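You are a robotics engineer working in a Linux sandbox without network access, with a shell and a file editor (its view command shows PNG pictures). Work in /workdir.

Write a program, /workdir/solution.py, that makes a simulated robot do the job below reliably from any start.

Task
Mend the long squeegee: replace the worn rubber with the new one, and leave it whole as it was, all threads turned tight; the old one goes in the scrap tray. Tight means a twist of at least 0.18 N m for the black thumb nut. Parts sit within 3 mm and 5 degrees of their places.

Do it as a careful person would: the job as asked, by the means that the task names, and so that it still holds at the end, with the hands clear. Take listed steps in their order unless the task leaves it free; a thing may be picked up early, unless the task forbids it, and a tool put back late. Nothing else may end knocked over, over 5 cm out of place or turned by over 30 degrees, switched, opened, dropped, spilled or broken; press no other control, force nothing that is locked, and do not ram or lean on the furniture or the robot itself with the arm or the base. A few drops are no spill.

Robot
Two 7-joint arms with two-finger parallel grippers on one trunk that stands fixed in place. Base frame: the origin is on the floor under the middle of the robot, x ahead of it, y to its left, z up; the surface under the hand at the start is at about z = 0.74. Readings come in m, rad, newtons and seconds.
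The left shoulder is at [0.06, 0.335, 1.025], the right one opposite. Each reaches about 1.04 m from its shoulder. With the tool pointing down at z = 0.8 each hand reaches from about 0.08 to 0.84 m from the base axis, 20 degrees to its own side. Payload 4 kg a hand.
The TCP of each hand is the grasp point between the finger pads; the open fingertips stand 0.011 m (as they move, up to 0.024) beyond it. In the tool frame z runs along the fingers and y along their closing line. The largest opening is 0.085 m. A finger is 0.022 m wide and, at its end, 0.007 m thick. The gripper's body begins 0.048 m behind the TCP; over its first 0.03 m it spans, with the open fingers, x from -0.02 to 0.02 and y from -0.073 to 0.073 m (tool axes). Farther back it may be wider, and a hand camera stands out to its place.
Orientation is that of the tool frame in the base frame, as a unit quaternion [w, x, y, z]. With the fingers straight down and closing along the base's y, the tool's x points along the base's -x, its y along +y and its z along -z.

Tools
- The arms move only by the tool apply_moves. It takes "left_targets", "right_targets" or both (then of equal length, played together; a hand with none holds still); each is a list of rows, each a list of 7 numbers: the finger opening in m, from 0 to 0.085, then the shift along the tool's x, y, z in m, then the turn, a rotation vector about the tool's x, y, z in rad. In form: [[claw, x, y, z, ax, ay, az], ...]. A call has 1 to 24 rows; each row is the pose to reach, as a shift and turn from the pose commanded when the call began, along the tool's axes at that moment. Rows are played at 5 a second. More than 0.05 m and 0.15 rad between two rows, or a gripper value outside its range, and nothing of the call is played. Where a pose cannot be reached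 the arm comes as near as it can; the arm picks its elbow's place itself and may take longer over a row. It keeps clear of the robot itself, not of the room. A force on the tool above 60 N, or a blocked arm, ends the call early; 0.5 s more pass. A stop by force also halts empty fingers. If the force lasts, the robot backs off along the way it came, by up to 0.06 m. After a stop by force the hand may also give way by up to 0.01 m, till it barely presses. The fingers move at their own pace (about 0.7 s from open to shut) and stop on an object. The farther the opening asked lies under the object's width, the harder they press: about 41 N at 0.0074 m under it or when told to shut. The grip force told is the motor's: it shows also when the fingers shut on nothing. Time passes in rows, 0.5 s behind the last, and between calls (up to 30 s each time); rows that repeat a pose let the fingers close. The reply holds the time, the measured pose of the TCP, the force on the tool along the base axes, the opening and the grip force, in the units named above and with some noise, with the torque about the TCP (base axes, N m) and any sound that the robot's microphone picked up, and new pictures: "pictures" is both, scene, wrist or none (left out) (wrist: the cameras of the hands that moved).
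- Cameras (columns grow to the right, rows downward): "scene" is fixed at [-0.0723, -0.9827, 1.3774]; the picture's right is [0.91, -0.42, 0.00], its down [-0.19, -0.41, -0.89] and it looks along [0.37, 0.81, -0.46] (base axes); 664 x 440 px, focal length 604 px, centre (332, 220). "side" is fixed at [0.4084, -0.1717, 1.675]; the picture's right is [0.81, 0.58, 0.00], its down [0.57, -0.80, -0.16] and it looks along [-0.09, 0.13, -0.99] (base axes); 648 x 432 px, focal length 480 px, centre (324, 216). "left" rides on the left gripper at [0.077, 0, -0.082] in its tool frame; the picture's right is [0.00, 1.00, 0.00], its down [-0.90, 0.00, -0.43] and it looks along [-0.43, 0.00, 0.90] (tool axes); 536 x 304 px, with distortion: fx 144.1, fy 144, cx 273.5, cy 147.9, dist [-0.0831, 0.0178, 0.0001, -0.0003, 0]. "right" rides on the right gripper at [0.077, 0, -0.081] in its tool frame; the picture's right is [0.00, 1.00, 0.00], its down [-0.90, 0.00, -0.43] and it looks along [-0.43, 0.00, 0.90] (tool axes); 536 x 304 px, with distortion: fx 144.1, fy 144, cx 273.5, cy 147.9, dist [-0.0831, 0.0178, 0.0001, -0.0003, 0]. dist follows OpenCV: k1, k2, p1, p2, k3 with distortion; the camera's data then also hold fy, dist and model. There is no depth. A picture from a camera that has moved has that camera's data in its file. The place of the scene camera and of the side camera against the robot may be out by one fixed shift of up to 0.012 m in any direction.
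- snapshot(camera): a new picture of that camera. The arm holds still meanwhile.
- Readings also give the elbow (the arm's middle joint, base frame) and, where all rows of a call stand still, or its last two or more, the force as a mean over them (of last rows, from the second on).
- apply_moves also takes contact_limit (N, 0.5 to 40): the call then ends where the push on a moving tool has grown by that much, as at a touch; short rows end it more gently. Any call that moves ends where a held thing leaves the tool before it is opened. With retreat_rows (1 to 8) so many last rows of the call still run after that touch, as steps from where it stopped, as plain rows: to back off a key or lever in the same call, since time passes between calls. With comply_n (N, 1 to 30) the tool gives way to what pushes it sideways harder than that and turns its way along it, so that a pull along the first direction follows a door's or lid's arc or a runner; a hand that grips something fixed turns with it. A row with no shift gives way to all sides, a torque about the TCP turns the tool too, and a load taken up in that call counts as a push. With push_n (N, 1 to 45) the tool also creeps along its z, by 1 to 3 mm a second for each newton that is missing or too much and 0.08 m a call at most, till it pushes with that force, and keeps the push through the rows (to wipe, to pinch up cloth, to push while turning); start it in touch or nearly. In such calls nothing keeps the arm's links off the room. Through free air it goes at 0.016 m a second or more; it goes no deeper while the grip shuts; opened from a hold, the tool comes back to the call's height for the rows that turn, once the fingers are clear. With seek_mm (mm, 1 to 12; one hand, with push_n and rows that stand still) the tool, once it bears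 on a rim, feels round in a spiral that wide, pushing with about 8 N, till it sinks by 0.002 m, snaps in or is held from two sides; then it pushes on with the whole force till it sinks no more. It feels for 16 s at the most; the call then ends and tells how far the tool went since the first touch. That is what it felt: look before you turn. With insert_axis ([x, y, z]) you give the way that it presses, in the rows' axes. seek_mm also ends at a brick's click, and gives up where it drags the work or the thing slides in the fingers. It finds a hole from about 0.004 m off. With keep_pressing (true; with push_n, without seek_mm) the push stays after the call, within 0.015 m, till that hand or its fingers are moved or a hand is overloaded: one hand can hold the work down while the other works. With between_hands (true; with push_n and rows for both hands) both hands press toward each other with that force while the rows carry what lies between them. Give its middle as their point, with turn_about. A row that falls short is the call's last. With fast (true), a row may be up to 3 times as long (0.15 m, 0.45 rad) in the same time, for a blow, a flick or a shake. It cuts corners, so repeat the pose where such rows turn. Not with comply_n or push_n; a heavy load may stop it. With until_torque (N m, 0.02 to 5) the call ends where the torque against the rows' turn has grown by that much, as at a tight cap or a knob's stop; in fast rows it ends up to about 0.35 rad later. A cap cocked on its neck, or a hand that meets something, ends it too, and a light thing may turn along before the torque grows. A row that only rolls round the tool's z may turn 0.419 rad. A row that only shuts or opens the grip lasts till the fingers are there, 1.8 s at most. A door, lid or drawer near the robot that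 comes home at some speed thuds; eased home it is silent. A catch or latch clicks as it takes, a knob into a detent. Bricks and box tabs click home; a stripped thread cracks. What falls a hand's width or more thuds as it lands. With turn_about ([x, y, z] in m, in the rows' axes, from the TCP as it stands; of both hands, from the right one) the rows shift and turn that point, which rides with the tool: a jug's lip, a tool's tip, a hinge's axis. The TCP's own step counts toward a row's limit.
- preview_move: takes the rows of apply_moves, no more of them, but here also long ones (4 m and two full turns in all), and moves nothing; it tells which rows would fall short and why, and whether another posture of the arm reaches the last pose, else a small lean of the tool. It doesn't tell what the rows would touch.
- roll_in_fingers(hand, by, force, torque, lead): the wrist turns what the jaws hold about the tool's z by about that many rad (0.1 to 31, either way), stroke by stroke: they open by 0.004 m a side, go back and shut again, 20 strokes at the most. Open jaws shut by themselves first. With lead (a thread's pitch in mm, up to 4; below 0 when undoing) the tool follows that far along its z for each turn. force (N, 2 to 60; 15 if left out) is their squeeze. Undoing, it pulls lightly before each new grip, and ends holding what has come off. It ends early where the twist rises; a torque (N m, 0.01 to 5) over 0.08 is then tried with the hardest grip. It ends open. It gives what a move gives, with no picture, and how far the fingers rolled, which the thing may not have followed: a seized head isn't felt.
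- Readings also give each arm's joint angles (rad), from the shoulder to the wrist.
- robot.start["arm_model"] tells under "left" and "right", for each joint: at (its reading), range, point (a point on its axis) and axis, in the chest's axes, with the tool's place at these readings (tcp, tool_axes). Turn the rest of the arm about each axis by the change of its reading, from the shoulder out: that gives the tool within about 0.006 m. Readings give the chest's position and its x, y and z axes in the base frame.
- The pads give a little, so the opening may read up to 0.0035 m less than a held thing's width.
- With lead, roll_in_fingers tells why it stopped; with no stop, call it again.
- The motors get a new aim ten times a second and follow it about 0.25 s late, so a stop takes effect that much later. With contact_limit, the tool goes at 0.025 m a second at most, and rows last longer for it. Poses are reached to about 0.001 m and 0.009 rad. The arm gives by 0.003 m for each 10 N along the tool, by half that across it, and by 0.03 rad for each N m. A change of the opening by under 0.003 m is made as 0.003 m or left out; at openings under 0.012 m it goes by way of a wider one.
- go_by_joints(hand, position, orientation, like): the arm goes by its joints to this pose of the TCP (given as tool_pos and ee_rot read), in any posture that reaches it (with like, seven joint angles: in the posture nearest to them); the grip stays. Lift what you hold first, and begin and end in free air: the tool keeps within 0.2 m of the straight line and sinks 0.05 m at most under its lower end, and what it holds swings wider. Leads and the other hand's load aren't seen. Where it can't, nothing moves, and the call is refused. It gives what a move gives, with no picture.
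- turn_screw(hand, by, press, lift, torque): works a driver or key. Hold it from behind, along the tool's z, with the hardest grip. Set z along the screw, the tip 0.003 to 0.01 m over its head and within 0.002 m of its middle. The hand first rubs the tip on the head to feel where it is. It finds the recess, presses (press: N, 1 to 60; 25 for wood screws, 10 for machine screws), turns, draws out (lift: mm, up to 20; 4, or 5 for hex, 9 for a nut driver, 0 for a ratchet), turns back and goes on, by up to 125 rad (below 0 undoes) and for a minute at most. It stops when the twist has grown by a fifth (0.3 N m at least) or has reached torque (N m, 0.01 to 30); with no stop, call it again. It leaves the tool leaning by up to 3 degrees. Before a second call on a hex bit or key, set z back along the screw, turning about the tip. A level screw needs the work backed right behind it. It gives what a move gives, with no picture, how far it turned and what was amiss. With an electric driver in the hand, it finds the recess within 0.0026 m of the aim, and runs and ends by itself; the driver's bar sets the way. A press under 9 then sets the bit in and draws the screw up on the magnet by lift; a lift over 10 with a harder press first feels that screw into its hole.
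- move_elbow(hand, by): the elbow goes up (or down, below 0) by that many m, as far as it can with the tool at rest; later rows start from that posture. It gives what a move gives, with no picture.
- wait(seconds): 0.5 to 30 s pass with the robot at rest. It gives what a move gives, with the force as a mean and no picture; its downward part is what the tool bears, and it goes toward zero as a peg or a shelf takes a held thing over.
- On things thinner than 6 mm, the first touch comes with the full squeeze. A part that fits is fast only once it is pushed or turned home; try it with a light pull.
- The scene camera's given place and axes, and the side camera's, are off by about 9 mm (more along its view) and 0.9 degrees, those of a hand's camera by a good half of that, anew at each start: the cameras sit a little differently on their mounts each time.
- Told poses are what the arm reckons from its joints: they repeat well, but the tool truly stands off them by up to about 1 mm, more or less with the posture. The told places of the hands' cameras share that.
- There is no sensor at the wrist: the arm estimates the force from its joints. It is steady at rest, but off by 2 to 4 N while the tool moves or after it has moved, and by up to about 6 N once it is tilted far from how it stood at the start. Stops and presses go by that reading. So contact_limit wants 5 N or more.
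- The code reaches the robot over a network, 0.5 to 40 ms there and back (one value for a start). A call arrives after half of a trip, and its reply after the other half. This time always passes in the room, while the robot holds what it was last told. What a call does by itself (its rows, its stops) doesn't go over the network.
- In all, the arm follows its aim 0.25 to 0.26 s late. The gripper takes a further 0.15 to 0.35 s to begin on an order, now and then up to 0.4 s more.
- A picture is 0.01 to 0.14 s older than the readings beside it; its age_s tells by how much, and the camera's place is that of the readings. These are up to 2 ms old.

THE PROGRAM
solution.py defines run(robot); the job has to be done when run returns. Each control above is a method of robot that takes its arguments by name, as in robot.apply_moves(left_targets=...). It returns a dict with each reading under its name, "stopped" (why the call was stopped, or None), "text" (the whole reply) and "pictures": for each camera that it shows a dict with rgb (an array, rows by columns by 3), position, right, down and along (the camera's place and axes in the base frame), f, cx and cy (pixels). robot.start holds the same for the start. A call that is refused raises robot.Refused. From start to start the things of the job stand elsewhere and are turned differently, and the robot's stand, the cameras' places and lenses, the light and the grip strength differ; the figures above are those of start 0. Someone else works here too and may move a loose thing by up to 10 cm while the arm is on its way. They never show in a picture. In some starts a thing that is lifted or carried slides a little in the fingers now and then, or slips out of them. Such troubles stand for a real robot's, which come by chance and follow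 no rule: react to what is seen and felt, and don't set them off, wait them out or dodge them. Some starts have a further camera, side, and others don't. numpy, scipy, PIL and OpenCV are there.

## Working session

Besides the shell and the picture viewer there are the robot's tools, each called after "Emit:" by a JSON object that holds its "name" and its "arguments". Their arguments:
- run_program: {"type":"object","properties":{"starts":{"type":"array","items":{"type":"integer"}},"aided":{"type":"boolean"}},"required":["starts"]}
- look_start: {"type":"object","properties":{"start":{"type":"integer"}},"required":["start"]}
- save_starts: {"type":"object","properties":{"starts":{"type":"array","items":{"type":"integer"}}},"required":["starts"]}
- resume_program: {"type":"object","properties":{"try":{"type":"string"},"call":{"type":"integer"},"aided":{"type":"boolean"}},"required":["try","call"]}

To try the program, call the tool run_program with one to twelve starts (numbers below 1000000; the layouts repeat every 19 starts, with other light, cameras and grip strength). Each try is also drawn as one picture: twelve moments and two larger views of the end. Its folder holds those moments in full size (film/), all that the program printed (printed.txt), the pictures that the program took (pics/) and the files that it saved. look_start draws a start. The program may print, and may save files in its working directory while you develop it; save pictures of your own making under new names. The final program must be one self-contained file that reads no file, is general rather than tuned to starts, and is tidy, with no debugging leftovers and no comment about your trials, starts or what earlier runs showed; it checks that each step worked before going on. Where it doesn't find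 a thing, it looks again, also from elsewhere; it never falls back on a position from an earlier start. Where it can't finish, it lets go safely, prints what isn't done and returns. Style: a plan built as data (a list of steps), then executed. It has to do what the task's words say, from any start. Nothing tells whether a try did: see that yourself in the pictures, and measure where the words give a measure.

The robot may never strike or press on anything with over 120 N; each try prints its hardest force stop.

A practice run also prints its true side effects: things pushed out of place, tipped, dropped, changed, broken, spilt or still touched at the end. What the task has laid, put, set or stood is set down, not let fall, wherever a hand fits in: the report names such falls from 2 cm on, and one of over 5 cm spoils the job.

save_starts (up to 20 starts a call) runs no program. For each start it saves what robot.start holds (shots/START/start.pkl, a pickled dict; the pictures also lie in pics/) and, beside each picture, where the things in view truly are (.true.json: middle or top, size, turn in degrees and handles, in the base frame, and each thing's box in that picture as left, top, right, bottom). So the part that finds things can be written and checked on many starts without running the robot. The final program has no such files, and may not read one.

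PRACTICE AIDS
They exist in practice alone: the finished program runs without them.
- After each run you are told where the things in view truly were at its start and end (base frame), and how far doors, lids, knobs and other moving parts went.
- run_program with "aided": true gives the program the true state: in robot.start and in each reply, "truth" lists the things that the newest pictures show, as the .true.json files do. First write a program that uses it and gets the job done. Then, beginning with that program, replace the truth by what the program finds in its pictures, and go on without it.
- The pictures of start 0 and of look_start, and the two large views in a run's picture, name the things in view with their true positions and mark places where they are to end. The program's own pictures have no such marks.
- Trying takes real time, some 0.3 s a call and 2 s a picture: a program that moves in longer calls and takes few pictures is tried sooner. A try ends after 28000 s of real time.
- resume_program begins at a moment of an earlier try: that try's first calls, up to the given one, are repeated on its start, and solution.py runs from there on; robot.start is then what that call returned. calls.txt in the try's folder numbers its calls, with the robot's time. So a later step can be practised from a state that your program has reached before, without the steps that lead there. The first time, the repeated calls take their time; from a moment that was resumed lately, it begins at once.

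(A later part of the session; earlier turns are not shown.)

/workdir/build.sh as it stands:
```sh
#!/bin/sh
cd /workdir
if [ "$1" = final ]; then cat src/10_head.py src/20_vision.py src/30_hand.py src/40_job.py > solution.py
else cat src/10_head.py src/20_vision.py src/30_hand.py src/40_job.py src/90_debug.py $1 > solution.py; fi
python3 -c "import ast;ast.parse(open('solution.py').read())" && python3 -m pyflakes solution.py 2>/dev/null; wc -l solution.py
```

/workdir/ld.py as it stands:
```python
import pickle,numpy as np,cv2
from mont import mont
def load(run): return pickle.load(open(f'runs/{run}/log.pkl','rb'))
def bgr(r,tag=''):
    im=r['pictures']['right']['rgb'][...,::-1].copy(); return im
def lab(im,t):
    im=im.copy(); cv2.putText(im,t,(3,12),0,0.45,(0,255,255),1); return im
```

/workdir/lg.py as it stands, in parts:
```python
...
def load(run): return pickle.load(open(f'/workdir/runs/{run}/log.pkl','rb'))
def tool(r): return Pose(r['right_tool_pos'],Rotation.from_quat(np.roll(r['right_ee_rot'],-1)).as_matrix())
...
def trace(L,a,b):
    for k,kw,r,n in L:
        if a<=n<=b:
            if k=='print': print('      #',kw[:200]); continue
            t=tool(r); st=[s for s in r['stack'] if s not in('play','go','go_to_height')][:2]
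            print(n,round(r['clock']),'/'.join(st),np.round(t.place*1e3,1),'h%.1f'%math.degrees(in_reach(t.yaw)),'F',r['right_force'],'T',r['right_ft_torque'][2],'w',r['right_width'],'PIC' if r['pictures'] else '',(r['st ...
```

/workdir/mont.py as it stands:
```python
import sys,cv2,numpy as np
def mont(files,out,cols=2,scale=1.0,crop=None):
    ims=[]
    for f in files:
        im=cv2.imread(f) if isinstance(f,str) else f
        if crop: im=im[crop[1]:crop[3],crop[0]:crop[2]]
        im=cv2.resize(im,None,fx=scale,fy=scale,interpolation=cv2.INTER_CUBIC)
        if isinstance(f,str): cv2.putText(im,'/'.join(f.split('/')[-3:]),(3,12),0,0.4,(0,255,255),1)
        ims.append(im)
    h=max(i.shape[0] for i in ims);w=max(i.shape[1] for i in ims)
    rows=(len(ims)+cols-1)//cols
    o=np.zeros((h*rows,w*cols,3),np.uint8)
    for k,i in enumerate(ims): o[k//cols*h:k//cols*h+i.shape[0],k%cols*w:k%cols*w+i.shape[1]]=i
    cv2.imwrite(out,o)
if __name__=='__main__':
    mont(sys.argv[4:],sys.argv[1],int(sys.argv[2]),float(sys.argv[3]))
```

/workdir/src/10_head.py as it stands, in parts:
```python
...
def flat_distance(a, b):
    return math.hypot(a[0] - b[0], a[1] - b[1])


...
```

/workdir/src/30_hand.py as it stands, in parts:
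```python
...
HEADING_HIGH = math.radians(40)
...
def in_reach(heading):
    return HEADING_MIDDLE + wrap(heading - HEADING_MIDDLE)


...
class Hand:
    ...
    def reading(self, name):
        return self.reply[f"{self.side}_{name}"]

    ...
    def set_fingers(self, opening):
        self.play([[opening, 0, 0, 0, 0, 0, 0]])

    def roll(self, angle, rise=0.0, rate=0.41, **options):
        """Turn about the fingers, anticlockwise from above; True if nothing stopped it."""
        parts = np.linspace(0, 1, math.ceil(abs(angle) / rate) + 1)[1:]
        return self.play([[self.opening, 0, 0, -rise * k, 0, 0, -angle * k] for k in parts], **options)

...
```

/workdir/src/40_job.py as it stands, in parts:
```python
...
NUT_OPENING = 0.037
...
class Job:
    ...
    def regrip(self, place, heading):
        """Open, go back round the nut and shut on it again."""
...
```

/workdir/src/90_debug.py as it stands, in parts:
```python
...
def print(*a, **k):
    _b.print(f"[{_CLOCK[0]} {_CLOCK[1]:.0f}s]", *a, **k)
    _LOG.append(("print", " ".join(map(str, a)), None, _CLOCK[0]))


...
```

```bash
cd /workdir && python3 -c "
from lg import *
L=load('010_start0')
trace(L,372,450)
" 2>&1 | cut -c1-200
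```

```text
372 621 settle_at/set_nut_on_stud [478.5   8.8 814.2] h39.7 F [-0.2, 1.9, 1.3] T 0.02 w 0.0253  
373 622 settle_at/set_nut_on_stud [478.8   8.6 815.4] h39.6 F [0.1, 2.1, 0.9] T 0.0 w 0.0253  
374 623 settle_at/set_nut_on_stud [477.7   9.  815.3] h40.2 F [1.6, 0.4, 1.4] T 0.01 w 0.0253  
375 626 feel_down/feel_down [477.7   9.4 809. ] h40.1 F [-0.9, 0.2, 3.6] T -0.02 w 0.0253  stopped in row 9 (right hand): the force on the tool changed
376 626 set_fingers/feel_down [477.7   9.4 809. ] h40.1 F [-0.9, 0.2, 3.4] T -0.02 w 0.0253  
      # nut 2 rests -0.0003 [-0.8 -0.2  9.3]
      # done: set nut 3 on its stud
377 635 roll/screw_down [478.2   9.2 807.4] h-275.1 F [0.0, 3.1, 5.4] T 0.15 w 0.0243  
      # stroke 0 True z 0.8090 0.8074 T 0.15
378 636 set_fingers/regrip [478.    9.2 806.5] h-275.1 F [0.4, 2.6, 1.5] T 0.16 w 0.0371  
379 642 roll/regrip [478.5   9.2 806.7] h40.5 F [-1.1, 2.1, 1.8] T 0.06 w 0.0368  
380 642 regrip/screw_down [478.7   9.4 807.8] h40.2 F [-1.4, 1.8, 0.6] T 0.03 w 0.0368  
381 644 set_fingers/regrip [478.4  10.  807.7] h39.9 F [-0.6, 2.0, 0.7] T 0.05 w 0.024  
382 652 roll/screw_down [478.5   9.7 806.7] h-275.4 F [-0.8, 0.4, 3.9] T 0.01 w 0.024  
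      # stroke 1 True z 0.8077 0.8067 T 0.01
383 653 set_fingers/regrip [478.5   9.6 805.8] h-274.9 F [-0.5, 2.6, 2.5] T 0.01 w 0.0368  
384 659 roll/regrip [479.    9.7 805.3] h40.2 F [-0.4, 2.0, 2.6] T 0.13 w 0.0368  
385 660 regrip/screw_down [478.9   9.7 807.3] h40.2 F [-0.7, 1.7, 4.2] T 0.12 w 0.0368  
386 661 set_fingers/regrip [478.7   9.7 807.3] h40.2 F [-0.6, 4.3, 3.0] T 0.11 w 0.024  
387 666 roll/screw_down [478.9  10.  806.6] h-275.1 F [-0.6, -0.6, 4.8] T 0.05 w 0.024  
      # stroke 2 True z 0.8073 0.8066 T 0.05
388 667 set_fingers/regrip [478.8  10.  806.1] h-275.1 F [-0.8, 1.5, 4.0] T 0.04 w 0.0368  
389 672 roll/regrip [479.2   9.2 806.1] h40.2 F [1.9, 2.2, 3.3] T 0.07 w 0.0368  
390 673 regrip/screw_down [478.8   9.9 806.8] h40.1 F [0.9, 1.6, 1.5] T 0.1 w 0.0368  
391 674 set_fingers/regrip [478.8   9.8 806.9] h40.1 F [0.8, 1.6, 1.7] T 0.1 w 0.024  
392 679 roll/screw_down [478.6   9.3 805.8] h-275.1 F [-2.1, 2.2, 2.5] T -0.04 w 0.024  
      # stroke 3 True z 0.8069 0.8058 T -0.04
393 680 set_fingers/regrip [478.7   9.2 805.4] h-275.1 F [-1.2, 2.0, 1.3] T 0.0 w 0.0368  
394 685 roll/regrip [478.9   9.3 805.4] h40.3 F [-1.4, 0.0, 3.2] T 0.07 w 0.0368  
395 686 regrip/screw_down [478.6   9.2 805.3] h40.1 F [-2.6, 0.7, 4.2] T 0.07 w 0.0368  
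396 687 set_fingers/regrip [478.4   9.7 805.4] h40.1 F [-1.7, 2.1, 3.1] T 0.07 w 0.024  
397 692 roll/screw_down [478.1   9.8 804.8] h-275.3 F [-1.3, 2.1, 3.9] T 0.12 w 0.024  
      # stroke 4 True z 0.8054 0.8048 T 0.12
398 693 set_fingers/regrip [478.1   9.9 804.9] h-275.2 F [0.0, 2.6, 3.8] T 0.12 w 0.0368  
399 698 roll/regrip [479.2   9.7 805.3] h40.1 F [-1.7, 0.7, 2.2] T -0.02 w 0.0368  
400 699 regrip/screw_down [478.7   9.6 804.9] h39.8 F [-1.1, 0.1, 2.7] T -0.02 w 0.0368  
401 700 set_fingers/regrip [478.7  10.  805.2] h39.8 F [0.3, 3.0, 3.7] T 0.03 w 0.024  
402 705 roll/screw_down [478.7   9.7 804.5] h-274.9 F [-1.0, 3.9, 3.0] T 0.02 w 0.024  
      # stroke 5 True z 0.8052 0.8045 T 0.02
403 706 set_fingers/regrip [478.3   9.1 804.6] h-274.9 F [0.1, 4.0, 3.9] T -0.02 w 0.0371  
404 711 roll/regrip [479.2   9.5 804.1] h39.9 F [-0.1, 0.8, 4.1] T 0.01 w 0.0371  
405 712 regrip/turn_tight [479.3   9.5 804.1] h40.0 F [0.1, 1.4, 4.9] T 0.0 w 0.0371  
406 713 set_fingers/regrip [478.8  10.3 804.4] h40.0 F [-0.7, 3.4, 4.0] T 0.03 w 0.024  
407 714 roll/turn_tight [478.6  10.  804.3] h10.2 F [-1.9, 2.4, 3.2] T 0.04 w 0.024  
      #    turn h 10 True T 0.04
408 716 mean_torque/turn_tight [478.7  10.1 804.3] h10.3 F [-2.1, 2.7, 3.1] T 0.04 w 0.024  
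409 716 mean_torque/turn_tight [478.7  10.1 804.3] h10.3 F [-1.9, 2.6, 3.1] T 0.03 w 0.024  
410 718 mean_torque/turn_tight [478.6  10.  804.3] h10.3 F [0.0, 3.9, 3.1] T 0.07 w 0.024  
411 718 mean_torque/turn_tight [478.6  10.  804.3] h10.3 F [-0.1, 3.8, 3.0] T 0.08 w 0.024  
412 720 set_fingers/turn_tight [479.2   9.5 804.4] h10.3 F [-1.8, 1.2, 3.2] T 0.09 w 0.0371  
413 721 mean_torque/turn_tight [479.    9.5 804.1] h10.3 F [-1.7, 1.4, 3.2] T 0.1 w 0.0371  
414 722 mean_torque/turn_tight [479.1   9.5 804.2] h10.3 F [-1.7, 1.3, 3.3] T 0.09 w 0.0371  
415 723 mean_torque/turn_tight [479.    9.5 804.1] h10.3 F [-1.8, 1.3, 3.2] T 0.09 w 0.0371  
416 724 mean_torque/turn_tight [479.    9.5 804.1] h10.3 F [-1.8, 1.3, 3.3] T 0.09 w 0.0371  
      #    twist -0.04 free 0.09
417 725 set_fingers/turn_tight [478.6  10.1 804.5] h10.3 F [-1.8, 3.9, 2.9] T 0.04 w 0.024  
418 727 roll/turn_tight [478.5   9.8 804.4] h-20.0 F [1.9, 1.2, 3.8] T -0.07 w 0.024  
      #    turn h -20 True T -0.07
419 729 roll/turn_tight [478.4   9.7 804.3] h-49.8 F [-0.9, 2.0, 2.9] T -0.05 w 0.024  
      #    turn h -50 True T -0.05
420 730 roll/turn_tight [478.3   9.7 804.2] h-80.0 F [1.8, 5.0, 2.4] T 0.02 w 0.024  
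      #    turn h -80 True T 0.02
421 732 roll/turn_tight [478.3   9.7 804.2] h-110.0 F [-1.2, 2.2, 2.3] T -0.02 w 0.024  
      #    turn h -110 True T -0.02
422 734 roll/turn_tight [478.3   9.8 804.1] h-139.9 F [-0.9, 1.6, 3.2] T 0.04 w 0.024  
      #    turn h -140 True T 0.04
423 736 roll/turn_tight [478.5  10.  804. ] h-169.8 F [-1.3, 3.2, 2.4] T -0.03 w 0.024  
      #    turn h -170 True T -0.03
424 738 roll/turn_tight [478.4  10.1 803.6] h-199.8 F [-1.5, 2.8, 4.2] T 0.08 w 0.024  
      #    turn h -200 True T 0.08
425 739 roll/turn_tight [478.7  10.2 804.1] h-229.8 F [-1.8, 4.0, 2.7] T 0.2 w 0.024  
      #    turn h -230 True T 0.2
426 740 mean_torque/turn_tight [478.2   9.9 804.1] h-229.9 F [-2.5, 3.7, 3.1] T 0.11 w 0.024  
427 741 mean_torque/turn_tight [478.3  10.1 803.5] h-229.9 F [-2.4, 4.1, 2.5] T 0.13 w 0.024  
428 742 mean_torque/turn_tight [478.3  10.1 803.6] h-229.9 F [-2.2, 4.2, 2.5] T 0.11 w 0.024  
429 743 mean_torque/turn_tight [478.3  10.1 803.6] h-229.9 F [-2.6, 4.2, 2.5] T 0.12 w 0.024  
430 745 set_fingers/turn_tight [478.9   9.3 804.4] h-230.1 F [-2.4, 2.8, 3.6] T 0.06 w 0.0371  
431 746 mean_torque/turn_tight [478.8   9.3 804.2] h-229.9 F [-2.3, 2.7, 3.5] T 0.06 w 0.0371  
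432 747 mean_torque/turn_tight [478.8   9.3 804.2] h-229.9 F [-2.3, 2.8, 3.7] T 0.06 w 0.0371  
433 748 mean_torque/turn_tight [478.8   9.4 804.2] h-229.9 F [-2.3, 2.8, 3.6] T 0.06 w 0.0371  
434 749 mean_torque/turn_tight [478.8   9.3 804.2] h-229.9 F [-2.2, 2.8, 3.6] T 0.06 w 0.0371  
      #    twist 0.06 free 0.06
435 750 set_fingers/turn_tight [478.8   9.4 804.3] h-229.9 F [-1.7, 2.7, 4.1] T -0.02 w 0.024  
436 752 roll/turn_tight [478.8   9.4 804.2] h-254.9 F [-1.0, 2.7, 1.3] T -0.09 w 0.024  stopped in row 6 (right hand): the torque grew by the amount
      #    turn h -255 False T -0.09
437 753 mean_torque/turn_tight [478.9   9.5 804.2] h-254.7 F [-1.6, 1.9, 1.1] T -0.12 w 0.024  
438 754 mean_torque/turn_tight [479.    9.6 804.2] h-254.7 F [-1.5, 1.6, 1.9] T -0.11 w 0.024  
439 755 mean_torque/turn_tight [479.1   9.6 804.2] h-254.6 F [-0.9, 2.2, 1.9] T 0.02 w 0.024  
440 756 mean_torque/turn_tight [479.1   9.6 804.2] h-254.6 F [-0.8, 1.6, 2.1] T -0.19 w 0.024  
441 757 set_fingers/turn_tight [479.2   9.7 804.3] h-254.6 F [-0.3, 2.7, 1.4] T 0.0 w 0.0371  
442 758 mean_torque/turn_tight [479.1   9.7 804.3] h-254.6 F [-0.3, 2.7, 1.4] T 0.0 w 0.0371  
443 759 mean_torque/turn_tight [479.1   9.7 804.2] h-254.6 F [-0.3, 2.7, 1.4] T 0.0 w 0.0371  
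444 760 mean_torque/turn_tight [479.1   9.7 804.2] h-254.6 F [-0.3, 2.8, 1.4] T -0.01 w 0.0371  
445 761 mean_torque/turn_tight [479.1   9.7 804.2] h-254.6 F [-0.4, 2.7, 1.4] T -0.01 w 0.0371  
      #    twist -0.10 free -0.01
446 762 set_fingers/regrip [479.1   9.7 804.2] h-254.6 F [-0.3, 2.8, 1.4] T -0.01 w 0.0371  
447 767 roll/regrip [478.9   9.7 804. ] h40.5 F [-0.4, 2.0, 3.0] T 0.03 w 0.0371  
448 768 regrip/turn_tight [478.8   9.7 804.9] h40.3 F [0.1, 0.8, 1.9] T 0.01 w 0.0371  
449 769 set_fingers/regrip [478.8   9.7 804.9] h39.9 F [0.7, 1.1, 2.9] T 0.04 w 0.0259  
450 770 roll/turn_tight [478.5   9.7 804.9] h36.3 F [-1.9, -0.5, 2.0] T -0.12 w 0.0259  stopped in row 3 (right hand): the torque grew by the amount
      #    turn h 36 False T -0.12
```

```bash
cd /workdir && grep -l roll_in_fingers runs/*/calls.txt; for r in 002_start0 003_start0 004_start0 005_start0 006_start0; do echo == $r; ls runs/$r; grep -i -n "roll_in" runs/$r/calls.txt | head -8 | cut -c1-250; done; ls; ls exp 2>/dev/null
```

```text
runs/002_start0/calls.txt
runs/003_start0/calls.txt
runs/004_start0/calls.txt
== 002_start0
calls.txt
film
film.png
pics
printed.txt
solution.py
12:12 94.9 s roll_in_fingers
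== 003_start0
calls.txt
film
film.png
pics
printed.txt
solution.py
12:12 94.9 s roll_in_fingers
13:13 166.2 s roll_in_fingers
16:16 235.0 s roll_in_fingers
== 004_start0
calls.txt
film
film.png
pics
printed.txt
solution.py
12:12 94.9 s roll_in_fingers
13:13 166.2 s roll_in_fingers
16:16 235.0 s roll_in_fingers
31:31 315.8 s roll_in_fingers
32:32 387.5 s roll_in_fingers
33:33 458.9 s roll_in_fingers
34:34 478.5 s roll_in_fingers
43:43 555.1 s roll_in_fingers
== 005_start0
calls.txt
film
film.png
pics
printed.txt
solution.py
== 006_start0
calls.txt
film
film.png
pics
printed.txt
solution.py
build.sh
ld.py
lg.py
mont.py
pics
runs
shots
solution.py
src
start0
t1.py
t10.py
t11.py
t2.py
t3.py
t4.py
t5.py
t6.py
t7.py
t8.py
t9.py
tr.py
v
vt.py
xlib.py
```

```bash
cd /workdir && for r in 002_start0 003_start0 004_start0 005_start0 006_start0 008_start0; do echo == $r; grep -i -n "twist\|torque\|roll" runs/$r/printed.txt | head -12 | cut -c1-420; done
```

```text
== 002_start0
5:dict_keys(['stopped', 'clock', 'left_tool_pos', 'left_ee_rot', 'left_force', 'left_ft_torque', 'left_width', 'left_grasp_force', 'left_joint angles', 'left_elbow', 'right_tool_pos', 'right_ee_rot', 'right_force', 'right_ft_torque', 'right_width', 'right_grasp_force', 'right_joint angles', 'right_elbow', "right joints allow a turn about the tool's z of", 'chest position', 'chest axes'])
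16:roll t 94.9 p [0.4788, -0.0608, 0.8105] rv [ 0.36  0.48 59.33] F [0.1, 1.2, 1.6] T [-0.26, -0.09, 0.06] w 0.0387 g 0.1 q [0.023, 0.977, -0.995, 1.611, 0.899, 1.079, 2.902] stop None
17:    | fingers rolled: -15.184
19:dict_keys(['stopped', 'text', 'clock', 'left_tool_pos', 'left_ee_rot', 'left_force', 'left_mean force', 'left_ft_torque', 'left_width', 'left_grasp_force', 'left_joint angles', 'left_elbow', 'right_tool_pos', 'right_ee_rot', 'right_force', 'right_mean force', 'right_ft_torque', 'right_width', 'right_grasp_force', 'right_joint angles', 'right_elbow', 'chest position', 'chest axes', 'fingers rolled', 'strokes', 'tru
== 003_start0
1:roll t 166.2 p [0.4783, -0.06, 0.8134] rv [-0.96  0.36 59.23] F [-0.6, 1.4, 1.6] T [-0.31, -0.26, -0.04] w 0.0387 g 0.2 q [0.044, 0.962, -0.977, 1.611, 0.899, 1.082, 2.889] stop None
2:    | fingers rolled: -12.566
5:roll t 235.0 p [0.4796, -0.0582, 0.8206] rv [ 0.12  0.36 59.18] F [1.2, 0.6, 2.8] T [-0.1, 0.04, 0.12] w 0.0259 g 40.9 q [0.031, 0.958, -0.991, 1.597, 0.876, 1.091, 2.913] stop it has come off its thread and is still held
6:    | fingers rolled: -12.566
== 004_start0
4:roll t 315.8 p [0.4786, 0.0097, 0.8075] e [60.1 -0.3  0.2] F [0.3, 1.4, 2.4] Tz 0.06 w 0.0387 g 0.1 q7 2.887 stop None
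5:    | fingers rolled: -10.489
7:roll t 387.5 p [0.4782, 0.0094, 0.8094] e [59.8 -1.2 -0.5] F [-0.5, 0.3, 3.4] Tz 0.14 w 0.0387 g 0.0 q7 2.873 stop None
8:    | fingers rolled: -12.566
10:roll t 458.9 p [0.4786, 0.0115, 0.8115] e [59.3 -0.2 -0.1] F [-0.2, 0.8, 0.8] Tz 0.02 w 0.0387 g 0.1 q7 2.878 stop None
11:    | fingers rolled: -12.566
13:roll t 478.5 p [0.4795, 0.0105, 0.8169] e [59.1 -0.1 -0.2] F [1.5, 0.5, 2.2] Tz 0.1 w 0.0259 g 40.6 q7 2.88 stop it has come off its thread and is still held
14:    | fingers rolled: -3.142
20:roll t 555.1 p [0.4795, -0.1297, 0.8074] e [49.8  0.6  0.1] F [1.3, 0.7, 3.9] Tz -0.12 w 0.0387 g 0.0 q7 2.817 stop None
21:    | fingers rolled: -10.315
23:roll t 624.8 p [0.4788, -0.1304, 0.8112] e [49.4 -0.1 -0. ] F [2.4, 2.4, 1.1] Tz 0.16 w 0.0387 g 0.1 q7 2.798 stop None
24:    | fingers rolled: -12.566
== 005_start0
== 006_start0
15:stroke t 202.5 p [0.4789, -0.0593, 0.8039] e [125.    0.4   0.2] F [-3.6, -0.2, 3.3] Tz -0.2 w 0.024 g 41.2 q7 -1.169 stop stopped in row 15 (right hand): the torque grew by the amount asked; the commanded pose is now the measured one
== 008_start0
```

```bash
cd /workdir && cat > src/92_exp.py <<'EOF'


def _exp(robot):
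    job = Job(robot); hand = job.hand
    hand.opening = 0.0
    def rd(tag, n=4):
        ts = []
        for _ in range(n):
            hand.reply = robot.wait(seconds=0.5)
            ts.append(hand.reading("ft_torque")[2])
        print(tag, "aim %.1f h %.1f" % (math.degrees(hand.heading), math.degrees(in_reach(hand.tool.yaw))), "q7", hand.reading("joint angles")[6], "T", ts, "F", hand.reading("force"), "w", hand.width, hand.reply.get("sound"))
        return np.mean(ts)
    base = rd("start")
    for i in range(16):
        hand.roll(-math.radians(3))
        t0 = hand.reading("ft_torque")[2]
        t = rd(f"step {t0}")
        if t > 0.45: break
    hand.set_fingers(NUT_OPENING); rd("open")
    place = hand.tool.place
    job.regrip(place, HEADING_HIGH); rd("regrip")
    for i in range(8):
        hand.roll(-math.radians(1.5))
        t0 = hand.reading("ft_torque")[2]
        t = rd(f"step {t0}")
        if t > 0.55: break
    hand.set_fingers(NUT_OPENING); rd("open")
    r = robot.roll_in_fingers(hand="right", by=1.0, force=40, torque=0.3, lead=1)
    print(r["text"][-900:])
_real_run = _exp
EOF
./build.sh src/92_exp.py
```

```text
1307 solution.py
```

Emit:
{"name": "resume_program", "arguments": {"try": "010_start0", "call": 425}}

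```text
start 0: the program ran to its end; ended at 892 s after 143 calls; force stops 0; side effects: none; picture: runs/011_start0/film.png
truly, at the start (base frame, m): new rubber middle [0.341, 0.087, 0.744], turned -96.0 degrees; clamp bar middle [0.48, -0.06, 0.775], turned -90.0 degrees; black thumb nut middle [0.48, 0.01, 0.786], turned -90.0 degrees; black thumb nut middle [0.48, -0.06, 0.786], turned -90.0 degrees; black thumb nut middle [0.48, -0.13, 0.786], turned -90.0 degrees; worn rubber middle [0.469, -0.06, 0.766], turned -90.0 degrees; scrap top [0.334, -0.181, 0.744], turned -93.0 degrees; long squeegee middle [0.513, -0.06, 0.768], turned -90.0 degrees; squeegee leaflet middle [0.692, -0.059, 0.873], turned -87.0 degrees; scrap tray middle [0.334, -0.181, 0.752], turned -93.0 degrees; green bundle middle [0.465, -0.4, 0.748], turned 0.0 degrees; yellow mesh panel middle [0.515, 0.313, 0.75], turned 0.0 degrees; red frame clip middle [0.374, 0.315, 0.748], turned -90.0 degrees; orange bundle middle [0.465, -0.475, 0.748], turned 0.0 degrees; red frame clip middle [0.306, 0.315, 0.748], turned -90.0 degrees; red frame clip middle [0.374, 0.375, 0.748], turned -90.0 degrees
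truly, at the end (base frame, m): new rubber middle [0.469, -0.06, 0.766], turned -90.0 degrees; clamp bar middle [0.481, -0.06, 0.775], turned -90.0 degrees; black thumb nut middle [0.48, 0.01, 0.786], turned -175.0 degrees; black thumb nut middle [0.402, -0.015, 0.747], turned -124.0 degrees; black thumb nut middle [0.465, -0.225, 0.747], turned -127.0 degrees; worn rubber middle [0.334, -0.181, 0.748], turned -93.0 degrees; scrap top [0.334, -0.181, 0.744], turned -93.0 degrees; long squeegee middle [0.513, -0.06, 0.768], turned -90.0 degrees; squeegee leaflet middle [0.692, -0.059, 0.873], turned -87.0 degrees; corner pin middle [0.335, 0.513, 0.76], turned -90.0 degrees; corner pin middle [0.335, 0.469, 0.76], turned -90.0 degrees; scrap tray middle [0.334, -0.181, 0.752], turned -93.0 degrees; red frame clip middle [0.374, 0.375, 0.748], turned -90.0 degrees; red frame clip middle [0.306, 0.375, 0.748], turned -90.0 degrees; yellow mesh panel middle [0.515, 0.313, 0.75], turned 0.0 degrees; red frame clip middle [0.374, 0.315, 0.748], turned -90.0 degrees
truly, parts that move: white sample box left side turns from 90 (shut) to 0 (open) degrees: 0 at the start, 0 to 0 on the way, 0 at the end; white sample box left back ear turns from 90 (shut) to 0 (open) degrees: 0 at the start, 0 to 0 on the way, 0 at the end
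[1.0, 1.4, 3.0]
right_mean force: [0.55, 1.17, 2.91]
right_ft_torque: [-0.21, -0.04, 0.07]
right_width: 0.0371
right_grasp_force: 0.0
right_joint angles: [0.115, 1.19, -1.253, 1.463, 1.147, 1.319, 2.161]
right_elbow: [0.4469, -0.2949, 1.187]
chest position: [-0.0, -0.0001, 1.0249]
chest axes: [[1.0, 0.0, 0.0], [0.0, 1.0, 0.0], [0.0, 0.0, 1.0]]
fingers rolled: 0.017
strokes: 2
stopped: the twist at the wrist rose to the torque asked for
............................................................................................................................................................................................................................................................................................................................................................................................................................................................................................................................................................................................................................................................................................................................................................................................................................................................................................................................................................................................................................................................................................................................................................................................................................................................................................................................................................................................................................................................................................................................................................................................................................................................................................................................................................................................................................................................................................................................................................................
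['clock: 892.0\nleft_tool_pos: [0.3608, 0.5187, 1.0004]\nleft_ee_rot: [-0.001, 0.001, 1.0, 0.0]\nleft_force: [0.4, -0.8, -0.9]\nleft_mean force: [0.53, -0.7']
```

```bash
cd /workdir && cut -c1-220 runs/011_start0/printed.txt | head -70
```

```text
[4 743s] start aim -229.8 h -229.9 q7 -1.796 T [0.12, 0.11, 0.11, 0.12] F [-2.4, 4.2, 2.5] w 0.024 None
[9 748s] step 0.21 aim -232.8 h -232.9 q7 -1.838 T [0.15, 0.13, 0.11, 0.13] F [-1.3, 5.0, 2.6] w 0.024 None
[14 753s] step 0.19 aim -235.8 h -235.9 q7 -1.901 T [0.15, 0.17, 0.11, 0.08] F [-0.1, 5.2, 2.1] w 0.024 None
[19 758s] step 0.21 aim -238.7 h -238.7 q7 -1.934 T [0.08, 0.12, 0.0, 0.08] F [1.8, 7.4, 2.7] w 0.024 None
[24 762s] step 0.24 aim -241.6 h -241.6 q7 -1.977 T [0.12, 0.14, 0.15, 0.04] F [1.1, 4.8, 3.0] w 0.024 None
[29 767s] step 0.31 aim -244.6 h -244.9 q7 -2.025 T [0.21, 0.22, 0.16, 0.14] F [-2.1, 5.2, 2.2] w 0.024 None
[34 772s] step 0.38 aim -247.6 h -247.8 q7 -2.061 T [0.32, 0.28, 0.22, 0.25] F [-0.7, 3.6, 2.9] w 0.024 None
[39 777s] step 0.33 aim -250.5 h -250.6 q7 -2.101 T [0.22, 0.2, 0.19, 0.19] F [-1.6, 5.6, 2.4] w 0.024 None
[44 782s] step 0.43 aim -253.5 h -253.9 q7 -2.145 T [0.33, 0.22, 0.25, 0.2] F [-0.1, 6.4, 3.2] w 0.024 None
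[49 786s] step 0.46 aim -256.4 h -256.8 q7 -2.189 T [0.29, 0.24, 0.19, 0.2] F [-1.9, 6.5, 1.5] w 0.024 None
[54 791s] step 0.32 aim -259.3 h -259.4 q7 -2.218 T [0.26, 0.3, 0.18, 0.24] F [-0.9, 4.6, 2.8] w 0.024 None
[59 796s] step 0.52 aim -262.3 h -262.9 q7 -2.271 T [0.34, 0.15, 0.28, 0.08] F [-1.4, 4.7, 1.4] w 0.024 None
[64 800s] step 0.56 aim -265.2 h -265.5 q7 -2.304 T [0.31, 0.38, 0.4, 0.17] F [-1.2, 5.2, 1.9] w 0.024 None
[69 805s] step 0.51 aim -268.0 h -268.4 q7 -2.344 T [0.4, 0.24, 0.26, 0.25] F [-1.4, 5.3, 3.9] w 0.0243 None
[74 810s] step 0.6 aim -271.0 h -271.5 q7 -2.386 T [0.42, 0.17, 0.29, 0.32] F [-0.4, 5.9, 1.8] w 0.0243 None
[79 815s] step 0.68 aim -273.9 h -274.8 q7 -2.435 T [0.39, 0.25, 0.24, 0.2] F [-0.1, 5.2, 3.3] w 0.0243 None
[84 819s] step 0.69 aim -276.9 h -277.3 q7 -2.47 T [0.49, 0.28, 0.21, 0.16] F [-1.3, 3.4, 3.7] w 0.0243 None
[89 825s] open aim -277.2 h -277.9 q7 -2.478 T [0.05, 0.05, 0.04, 0.05] F [-1.1, 1.3, 3.2] w 0.0371 None
[97 837s] regrip aim 39.8 h 39.6 q7 2.353 T [0.0, 0.07, -0.03, 0.0] F [0.7, 3.3, 2.9] w 0.024 None
[102 842s] step 0.34 aim 38.4 h 38.4 q7 2.332 T [0.26, 0.31, 0.29, 0.15] F [1.2, 4.0, 2.1] w 0.024 None
[107 846s] step 0.56 aim 37.1 h 37.0 q7 2.314 T [0.29, 0.3, 0.28, 0.26] F [-1.9, 5.4, 2.3] w 0.024 None
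[112 851s] step 0.49 aim 35.8 h 35.5 q7 2.29 T [0.46, 0.31, 0.27, 0.22] F [-2.4, 2.4, 4.4] w 0.0243 None
[117 856s] step 0.48 aim 34.4 h 33.9 q7 2.264 T [0.37, 0.32, 0.22, 0.18] F [-1.3, 4.4, 4.5] w 0.0243 None
[122 860s] step 0.53 aim 33.0 h 32.6 q7 2.244 T [0.39, 0.24, 0.28, 0.26] F [-0.4, 6.3, 3.8] w 0.0243 None
[127 865s] step 0.7 aim 31.6 h 30.9 q7 2.211 T [0.49, 0.37, 0.27, 0.27] F [-1.3, 4.6, 4.2] w 0.0243 None
[132 870s] step 0.54 aim 30.1 h 29.5 q7 2.192 T [0.52, 0.48, 0.28, 0.35] F [0.2, 5.7, 2.4] w 0.0243 None
[137 875s] step 0.57 aim 28.7 h 28.4 q7 2.169 T [0.43, 0.31, 0.3, 0.28] F [0.1, 4.2, 2.3] w 0.0243 None
[142 880s] open aim 28.4 h 27.7 q7 2.157 T [0.07, 0.07, 0.07, 0.06] F [-0.4, 2.4, 2.0] w 0.0371 None
[143 892s]    ! roll_in_fingers [] the twist at the wrist rose to the torque asked for [('fingers rolled', 0.017), ('strokes', 2)]
[143 892s] clock: 892.0
left_tool_pos: [0.3608, 0.5187, 1.0004]
left_ee_rot: [-0.001, 0.001, 1.0, 0.0]
left_force: [0.4, -0.8, -0.9]
left_mean force: [0.53, -0.74, -0.93]
left_ft_torque: [0.16, 0.17, 0.02]
left_width: 0.0851
left_grasp_force: 0.0
left_joint angles: [-1.536, 0.632, -1.553, 1.805, 0.646, 1.374, 2.983]
left_elbow: [0.0572, 0.5739, 1.3681]
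right_tool_pos: [0.478, 0.0097, 0.8046]
right_ee_rot: [0.001, -0.239, 0.971, 0.0]
right_force: [1.0, 1.4, 3.0]
right_mean force: [0.55, 1.17, 2.91]
right_ft_torque: [-0.21, -0.04, 0.07]
right_width: 0.0371
right_grasp_force: 0.0
right_joint angles: [0.115, 1.19, -1.253, 1.463, 1.147, 1.319, 2.161]
right_elbow: [0.4469, -0.2949, 1.187]
chest position: [-0.0, -0.0001, 1.0249]
chest axes: [[1.0, 0.0, 0.0], [0.0, 1.0, 0.0], [0.0, 0.0, 1.0]]
fingers rolled: 0.017
strokes: 2
stopped: the twist at the wrist rose to the torque asked for
............................................................................................................................................................................................................................
['clock: 892.0\nleft_tool_pos: [0.3608, 0.5187, 1.0004]\nleft_ee_rot: [-0.001, 0.001, 1.0, 0.0]\nleft_force: [0.4, -0.8, -0.9]\nleft_mean force: [0.53, -0.7']
```

```bash
cd /workdir && cat > src/92_exp.py <<'EOF'


def _exp(robot):
    job = Job(robot); hand = job.hand
    hand.opening = 0.0
    place = hand.tool.place
    def nut():
        for t in hand.reply.get("truth") or []:
            if "nut" in t["name"] and flat_distance(t["middle"], place) < 0.01:
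                return {k: v for k, v in t.items() if k not in ("name", "box", "size")}
    def step(deg):
        hand.roll(-math.radians(deg), rate=0.1, pictures="wrist")
        print("h %.1f" % math.degrees(in_reach(hand.tool.yaw)), "T", hand.reading("ft_torque")[2], "F", hand.reading("force"), "w", hand.width, hand.reading("grasp_force"), hand.reply["stopped"], nut())
    job.regrip(place, HEADING_HIGH)
    step(0.01)
    for i in range(30):
        step(8)
    hand.set_fingers(NUT_OPENING)
    step(0.01)
_real_run = _exp
EOF
./build.sh src/92_exp.py; python3 - <<'EOF'
import json,glob
f=sorted(glob.glob('/workdir/shots/0/pics/*right*.true.json'))[0]
d=json.load(open(f)); print(type(d)); print(str(d)[:900])
EOF
```

```text
1297 solution.py
<class 'dict'>
{'time_s': 0.0, 'things': [{'name': 'new rubber', 'centre': [0.341, 0.087, 0.744], 'size': [0.2, 0.046, 0.009], 'yaw': -96.0, 'tilt': 0, 'foot_top_z': [0.74, 0.749], 'box': [374, 21, 486, 63]}, {'name': 'clamp bar', 'centre': [0.48, -0.06, 0.775], 'size': [0.2, 0.022, 0.008], 'yaw': -90.0, 'tilt': 0, 'foot_top_z': [0.771, 0.779], 'box': [306, 106, 397, 121]}, {'name': 'black thumb nut', 'centre': [0.48, 0.01, 0.786], 'size': [0.026, 0.026, 0.015], 'yaw': -90.0, 'tilt': 0, 'foot_top_z': [0.779, 0.794], 'box': [379, 109, 394, 122]}, {'name': 'black thumb nut', 'centre': [0.48, -0.06, 0.786], 'size': [0.026, 0.026, 0.015], 'yaw': -90.0, 'tilt': 0, 'foot_top_z': [0.779, 0.794], 'box': [348, 108, 362, 121]}, {'name': 'black thumb nut', 'centre': [0.48, -0.13, 0.786], 'size': [0.026, 0.026, 0.015], 'yaw': -90.0, 'tilt': 0, 'foot_top_z': [0.779, 0.794], 'box': [315, 108, 329, 121]}, {'name': 'w
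```

```bash
cd /workdir && python3 - <<'EOF'
s=open('src/92_exp.py').read()
s=s.replace('''t["middle"]''','''t.get("centre", t.get("middle"))''').replace('''for t in hand.reply.get("truth") or []:''','''tr = hand.reply.get("truth") or []
        for t in (tr["things"] if isinstance(tr, dict) else tr):''')
open('src/92_exp.py','w').write(s)
EOF
./build.sh src/92_exp.py
```

```text
1298 solution.py
```

Emit:
{"name": "resume_program", "arguments": {"try": "010_start0", "call": 425, "aided": true}}

```text
start 0: the program ran to its end; ended at 779 s after 37 calls; force stops 0; side effects: none; picture: runs/012_start0/film.png
truly, at the start (base frame, m): new rubber middle [0.341, 0.087, 0.744], turned -96.0 degrees; clamp bar middle [0.48, -0.06, 0.775], turned -90.0 degrees; black thumb nut middle [0.48, 0.01, 0.786], turned -90.0 degrees; black thumb nut middle [0.48, -0.06, 0.786], turned -90.0 degrees; black thumb nut middle [0.48, -0.13, 0.786], turned -90.0 degrees; worn rubber middle [0.469, -0.06, 0.766], turned -90.0 degrees; scrap top [0.334, -0.181, 0.744], turned -93.0 degrees; long squeegee middle [0.513, -0.06, 0.768], turned -90.0 degrees; squeegee leaflet middle [0.692, -0.059, 0.873], turned -87.0 degrees; scrap tray middle [0.334, -0.181, 0.752], turned -93.0 degrees; green bundle middle [0.465, -0.4, 0.748], turned 0.0 degrees; yellow mesh panel middle [0.515, 0.313, 0.75], turned 0.0 degrees; red frame clip middle [0.374, 0.315, 0.748], turned -90.0 degrees; orange bundle middle [0.465, -0.475, 0.748], turned 0.0 degrees; red frame clip middle [0.306, 0.315, 0.748], turned -90.0 degrees; red frame clip middle [0.374, 0.375, 0.748], turned -90.0 degrees
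truly, at the end (base frame, m): new rubber middle [0.469, -0.06, 0.766], turned -90.0 degrees; clamp bar middle [0.481, -0.06, 0.775], turned -90.0 degrees; black thumb nut middle [0.481, 0.01, 0.786], turned -176.0 degrees; black thumb nut middle [0.402, -0.015, 0.747], turned -124.0 degrees; black thumb nut middle [0.465, -0.225, 0.747], turned -127.0 degrees; worn rubber middle [0.334, -0.181, 0.748], turned -93.0 degrees; scrap top [0.334, -0.181, 0.744], turned -93.0 degrees; long squeegee middle [0.513, -0.06, 0.768], turned -90.0 degrees; squeegee leaflet middle [0.692, -0.059, 0.873], turned -87.0 degrees; corner pin middle [0.335, 0.513, 0.76], turned -90.0 degrees; corner pin middle [0.335, 0.469, 0.76], turned -90.0 degrees; scrap tray middle [0.334, -0.181, 0.752], turned -93.0 degrees; red frame clip middle [0.374, 0.375, 0.748], turned -90.0 degrees; red frame clip middle [0.306, 0.375, 0.748], turned -90.0 degrees; yellow mesh panel middle [0.515, 0.313, 0.75], turned 0.0 degrees; red frame clip middle [0.374, 0.315, 0.748], turned -90.0 degrees
4 776s] h -191.9 T 0.02 F [0.1, 1.1, 2.4] w 0.0248 40.8 None {'centre': [0.481, 0.01, 0.787], 'yaw': -176.0, 'tilt': 0, 'foot_top_z': [0.779, 0.794]}
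[35 777s] h -199.2 T 0.4 F [-0.5, 2.5, 0.2] w 0.024 40.6 None {'centre': [0.481, 0.01, 0.786], 'yaw': -176.0, 'tilt': 0, 'foot_top_z': [0.779, 0.794]}
[37 779s] h -200.3 T 0.04 F [-3.0, 1.3, 1.4] w 0.0371 0.0 None {'centre': [0.481, 0.01, 0.786], 'yaw': -176.0, 'tilt': 0, 'foot_top_z': [0.779, 0.794]}
............................................................................................................................................................................................................................................................................................................................................................................................................................................................................................................................................................................................................................................................................................................................................................................................................................................................................................................................................................................................................................................................................................................................................................................................................................................................................................................................................................................................................................................................................................................................................................................................................................................................................................................................................................................................................................................................................................................................................................................
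["h -200.3 T 0.04 F [-3.0, 1.3, 1.4] w 0.0371 0.0 None {'centre': [0.481, 0.01, 0.786], 'yaw': -176.0, 'tilt': 0, 'foot_top_z': [0.779, 0.794]}"]
```

```bash
cd /workdir && cut -c1-260 runs/012_start0/printed.txt | head -70
```

```text
[5 748s] h 39.8 T 0.06 F [-1.9, 0.3, 2.5] w 0.024 40.8 None {'centre': [0.479, 0.01, 0.786], 'yaw': -117.0, 'tilt': 0, 'foot_top_z': [0.779, 0.794]}
[6 749s] h 32.0 T 0.15 F [0.8, 2.2, 2.3] w 0.024 40.5 None {'centre': [0.479, 0.01, 0.786], 'yaw': -125.0, 'tilt': 0, 'foot_top_z': [0.779, 0.794]}
[7 750s] h 24.1 T 0.1 F [-0.5, 2.5, 1.5] w 0.024 39.8 None {'centre': [0.479, 0.01, 0.786], 'yaw': -133.0, 'tilt': 0, 'foot_top_z': [0.779, 0.794]}
[8 751s] h 16.2 T 0.19 F [-0.8, 0.6, 3.7] w 0.024 40.7 None {'centre': [0.48, 0.01, 0.786], 'yaw': -141.0, 'tilt': 0, 'foot_top_z': [0.779, 0.794]}
[9 752s] h 8.6 T 0.4 F [0.0, 3.2, 2.7] w 0.024 41.1 None {'centre': [0.48, 0.01, 0.786], 'yaw': -148.0, 'tilt': 0, 'foot_top_z': [0.779, 0.794]}
[10 753s] h 0.7 T 0.41 F [2.7, 3.5, 0.3] w 0.024 40.6 None {'centre': [0.48, 0.01, 0.786], 'yaw': -156.0, 'tilt': 0, 'foot_top_z': [0.779, 0.794]}
[11 754s] h -7.0 T 0.72 F [2.7, 2.6, 2.4] w 0.0243 40.7 None {'centre': [0.48, 0.01, 0.786], 'yaw': -162.0, 'tilt': 0, 'foot_top_z': [0.779, 0.794]}
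[12 754s] h -14.9 T 0.62 F [3.3, 3.9, 1.1] w 0.0248 40.5 None {'centre': [0.48, 0.01, 0.786], 'yaw': -167.0, 'tilt': 0, 'foot_top_z': [0.779, 0.794]}
[13 756s] h -23.3 T 0.44 F [-1.7, 5.4, 2.4] w 0.0256 40.6 None {'centre': [0.481, 0.01, 0.786], 'yaw': -168.0, 'tilt': 0, 'foot_top_z': [0.779, 0.794]}
[14 756s] h -31.4 T 0.42 F [-0.5, 3.9, 2.5] w 0.0259 40.2 None {'centre': [0.481, 0.01, 0.786], 'yaw': -168.0, 'tilt': 0, 'foot_top_z': [0.779, 0.794]}
[15 758s] h -39.9 T 0.17 F [-0.2, 3.5, 2.2] w 0.0256 40.8 None {'centre': [0.481, 0.01, 0.786], 'yaw': -168.0, 'tilt': 0, 'foot_top_z': [0.779, 0.794]}
[16 758s] h -47.8 T 0.05 F [0.8, 4.6, 3.5] w 0.0253 40.6 None {'centre': [0.48, 0.01, 0.786], 'yaw': -168.0, 'tilt': 0, 'foot_top_z': [0.779, 0.794]}
[17 759s] h -55.4 T 0.32 F [-0.3, 2.0, 3.6] w 0.024 40.3 None {'centre': [0.48, 0.01, 0.786], 'yaw': -168.0, 'tilt': 0, 'foot_top_z': [0.779, 0.794]}
[18 760s] h -63.0 T 0.8 F [1.2, 1.9, 3.9] w 0.0243 40.6 None {'centre': [0.481, 0.01, 0.786], 'yaw': -172.0, 'tilt': 0, 'foot_top_z': [0.779, 0.794]}
[19 761s] h -71.0 T 0.56 F [2.9, 1.7, 2.0] w 0.0253 40.2 None {'centre': [0.481, 0.01, 0.786], 'yaw': -173.0, 'tilt': 0, 'foot_top_z': [0.779, 0.794]}
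[20 762s] h -79.2 T 0.37 F [3.7, 4.2, 5.2] w 0.0259 41.0 None {'centre': [0.481, 0.01, 0.786], 'yaw': -173.0, 'tilt': 0, 'foot_top_z': [0.779, 0.794]}
[21 763s] h -87.7 T 0.28 F [1.6, 2.0, 4.2] w 0.0259 41.4 None {'centre': [0.481, 0.01, 0.786], 'yaw': -173.0, 'tilt': 0, 'foot_top_z': [0.779, 0.794]}
[22 764s] h -95.7 T 0.12 F [0.0, 3.5, 4.0] w 0.0253 40.6 None {'centre': [0.48, 0.01, 0.786], 'yaw': -173.0, 'tilt': 0, 'foot_top_z': [0.779, 0.794]}
[23 765s] h -104.0 T 0.14 F [0.2, 2.6, 3.2] w 0.0243 40.7 None {'centre': [0.48, 0.01, 0.786], 'yaw': -173.0, 'tilt': 0, 'foot_top_z': [0.779, 0.794]}
[24 766s] h -110.8 T 0.67 F [0.8, 4.0, 3.2] w 0.0248 40.9 None {'centre': [0.481, 0.01, 0.786], 'yaw': -174.0, 'tilt': 0, 'foot_top_z': [0.779, 0.794]}
[25 767s] h -119.4 T 0.32 F [-1.2, -0.5, -0.5] w 0.0256 40.8 None {'centre': [0.481, 0.01, 0.787], 'yaw': -174.0, 'tilt': 0, 'foot_top_z': [0.779, 0.794]}
[26 768s] h -127.5 T 0.46 F [-0.2, 1.3, 0.7] w 0.0259 40.7 None {'centre': [0.481, 0.01, 0.787], 'yaw': -175.0, 'tilt': 0, 'foot_top_z': [0.78, 0.795]}
[27 769s] h -135.8 T 0.31 F [-0.3, 0.9, 0.4] w 0.0256 40.8 None {'centre': [0.481, 0.01, 0.787], 'yaw': -175.0, 'tilt': 0, 'foot_top_z': [0.78, 0.795]}
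[28 770s] h -143.9 T 0.1 F [-0.8, 1.2, 1.6] w 0.0253 40.8 None {'centre': [0.481, 0.01, 0.787], 'yaw': -175.0, 'tilt': 0, 'foot_top_z': [0.779, 0.794]}
[29 771s] h -151.4 T 0.33 F [-0.5, 0.1, 0.2] w 0.024 40.7 None {'centre': [0.481, 0.01, 0.787], 'yaw': -175.0, 'tilt': 0, 'foot_top_z': [0.779, 0.794]}
[30 772s] h -159.2 T 0.51 F [0.5, 0.7, 1.1] w 0.0248 40.6 None {'centre': [0.481, 0.01, 0.787], 'yaw': -175.0, 'tilt': 0, 'foot_top_z': [0.779, 0.794]}
[31 773s] h -167.3 T 0.48 F [-0.7, 2.2, 1.8] w 0.0256 41.0 None {'centre': [0.481, 0.01, 0.787], 'yaw': -176.0, 'tilt': 0, 'foot_top_z': [0.779, 0.794]}
[32 774s] h -175.4 T 0.38 F [0.1, 0.8, 2.2] w 0.0259 41.4 None {'centre': [0.481, 0.01, 0.787], 'yaw': -176.0, 'tilt': 0, 'foot_top_z': [0.779, 0.794]}
[33 775s] h -183.7 T 0.24 F [0.3, 1.5, 1.1] w 0.0256 40.5 None {'centre': [0.481, 0.01, 0.787], 'yaw': -176.0, 'tilt': 0, 'foot_top_z': [0.779, 0.794]}
[34 776s] h -191.9 T 0.02 F [0.1, 1.1, 2.4] w 0.0248 40.8 None {'centre': [0.481, 0.01, 0.787], 'yaw': -176.0, 'tilt': 0, 'foot_top_z': [0.779, 0.794]}
[35 777s] h -199.2 T 0.4 F [-0.5, 2.5, 0.2] w 0.024 40.6 None {'centre': [0.481, 0.01, 0.786], 'yaw': -176.0, 'tilt': 0, 'foot_top_z': [0.779, 0.794]}
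[37 779s] h -200.3 T 0.04 F [-3.0, 1.3, 1.4] w 0.0371 0.0 None {'centre': [0.481, 0.01, 0.786], 'yaw': -176.0, 'tilt': 0, 'foot_top_z': [0.779, 0.794]}
....................................................................................................................................................................................................................................................................
["h -200.3 T 0.04 F [-3.0, 1.3, 1.4] w 0.0371 0.0 None {'centre': [0.481, 0.01, 0.786], 'yaw': -176.0, 'tilt': 0, 'foot_top_z': [0.779, 0.794]}"]
```

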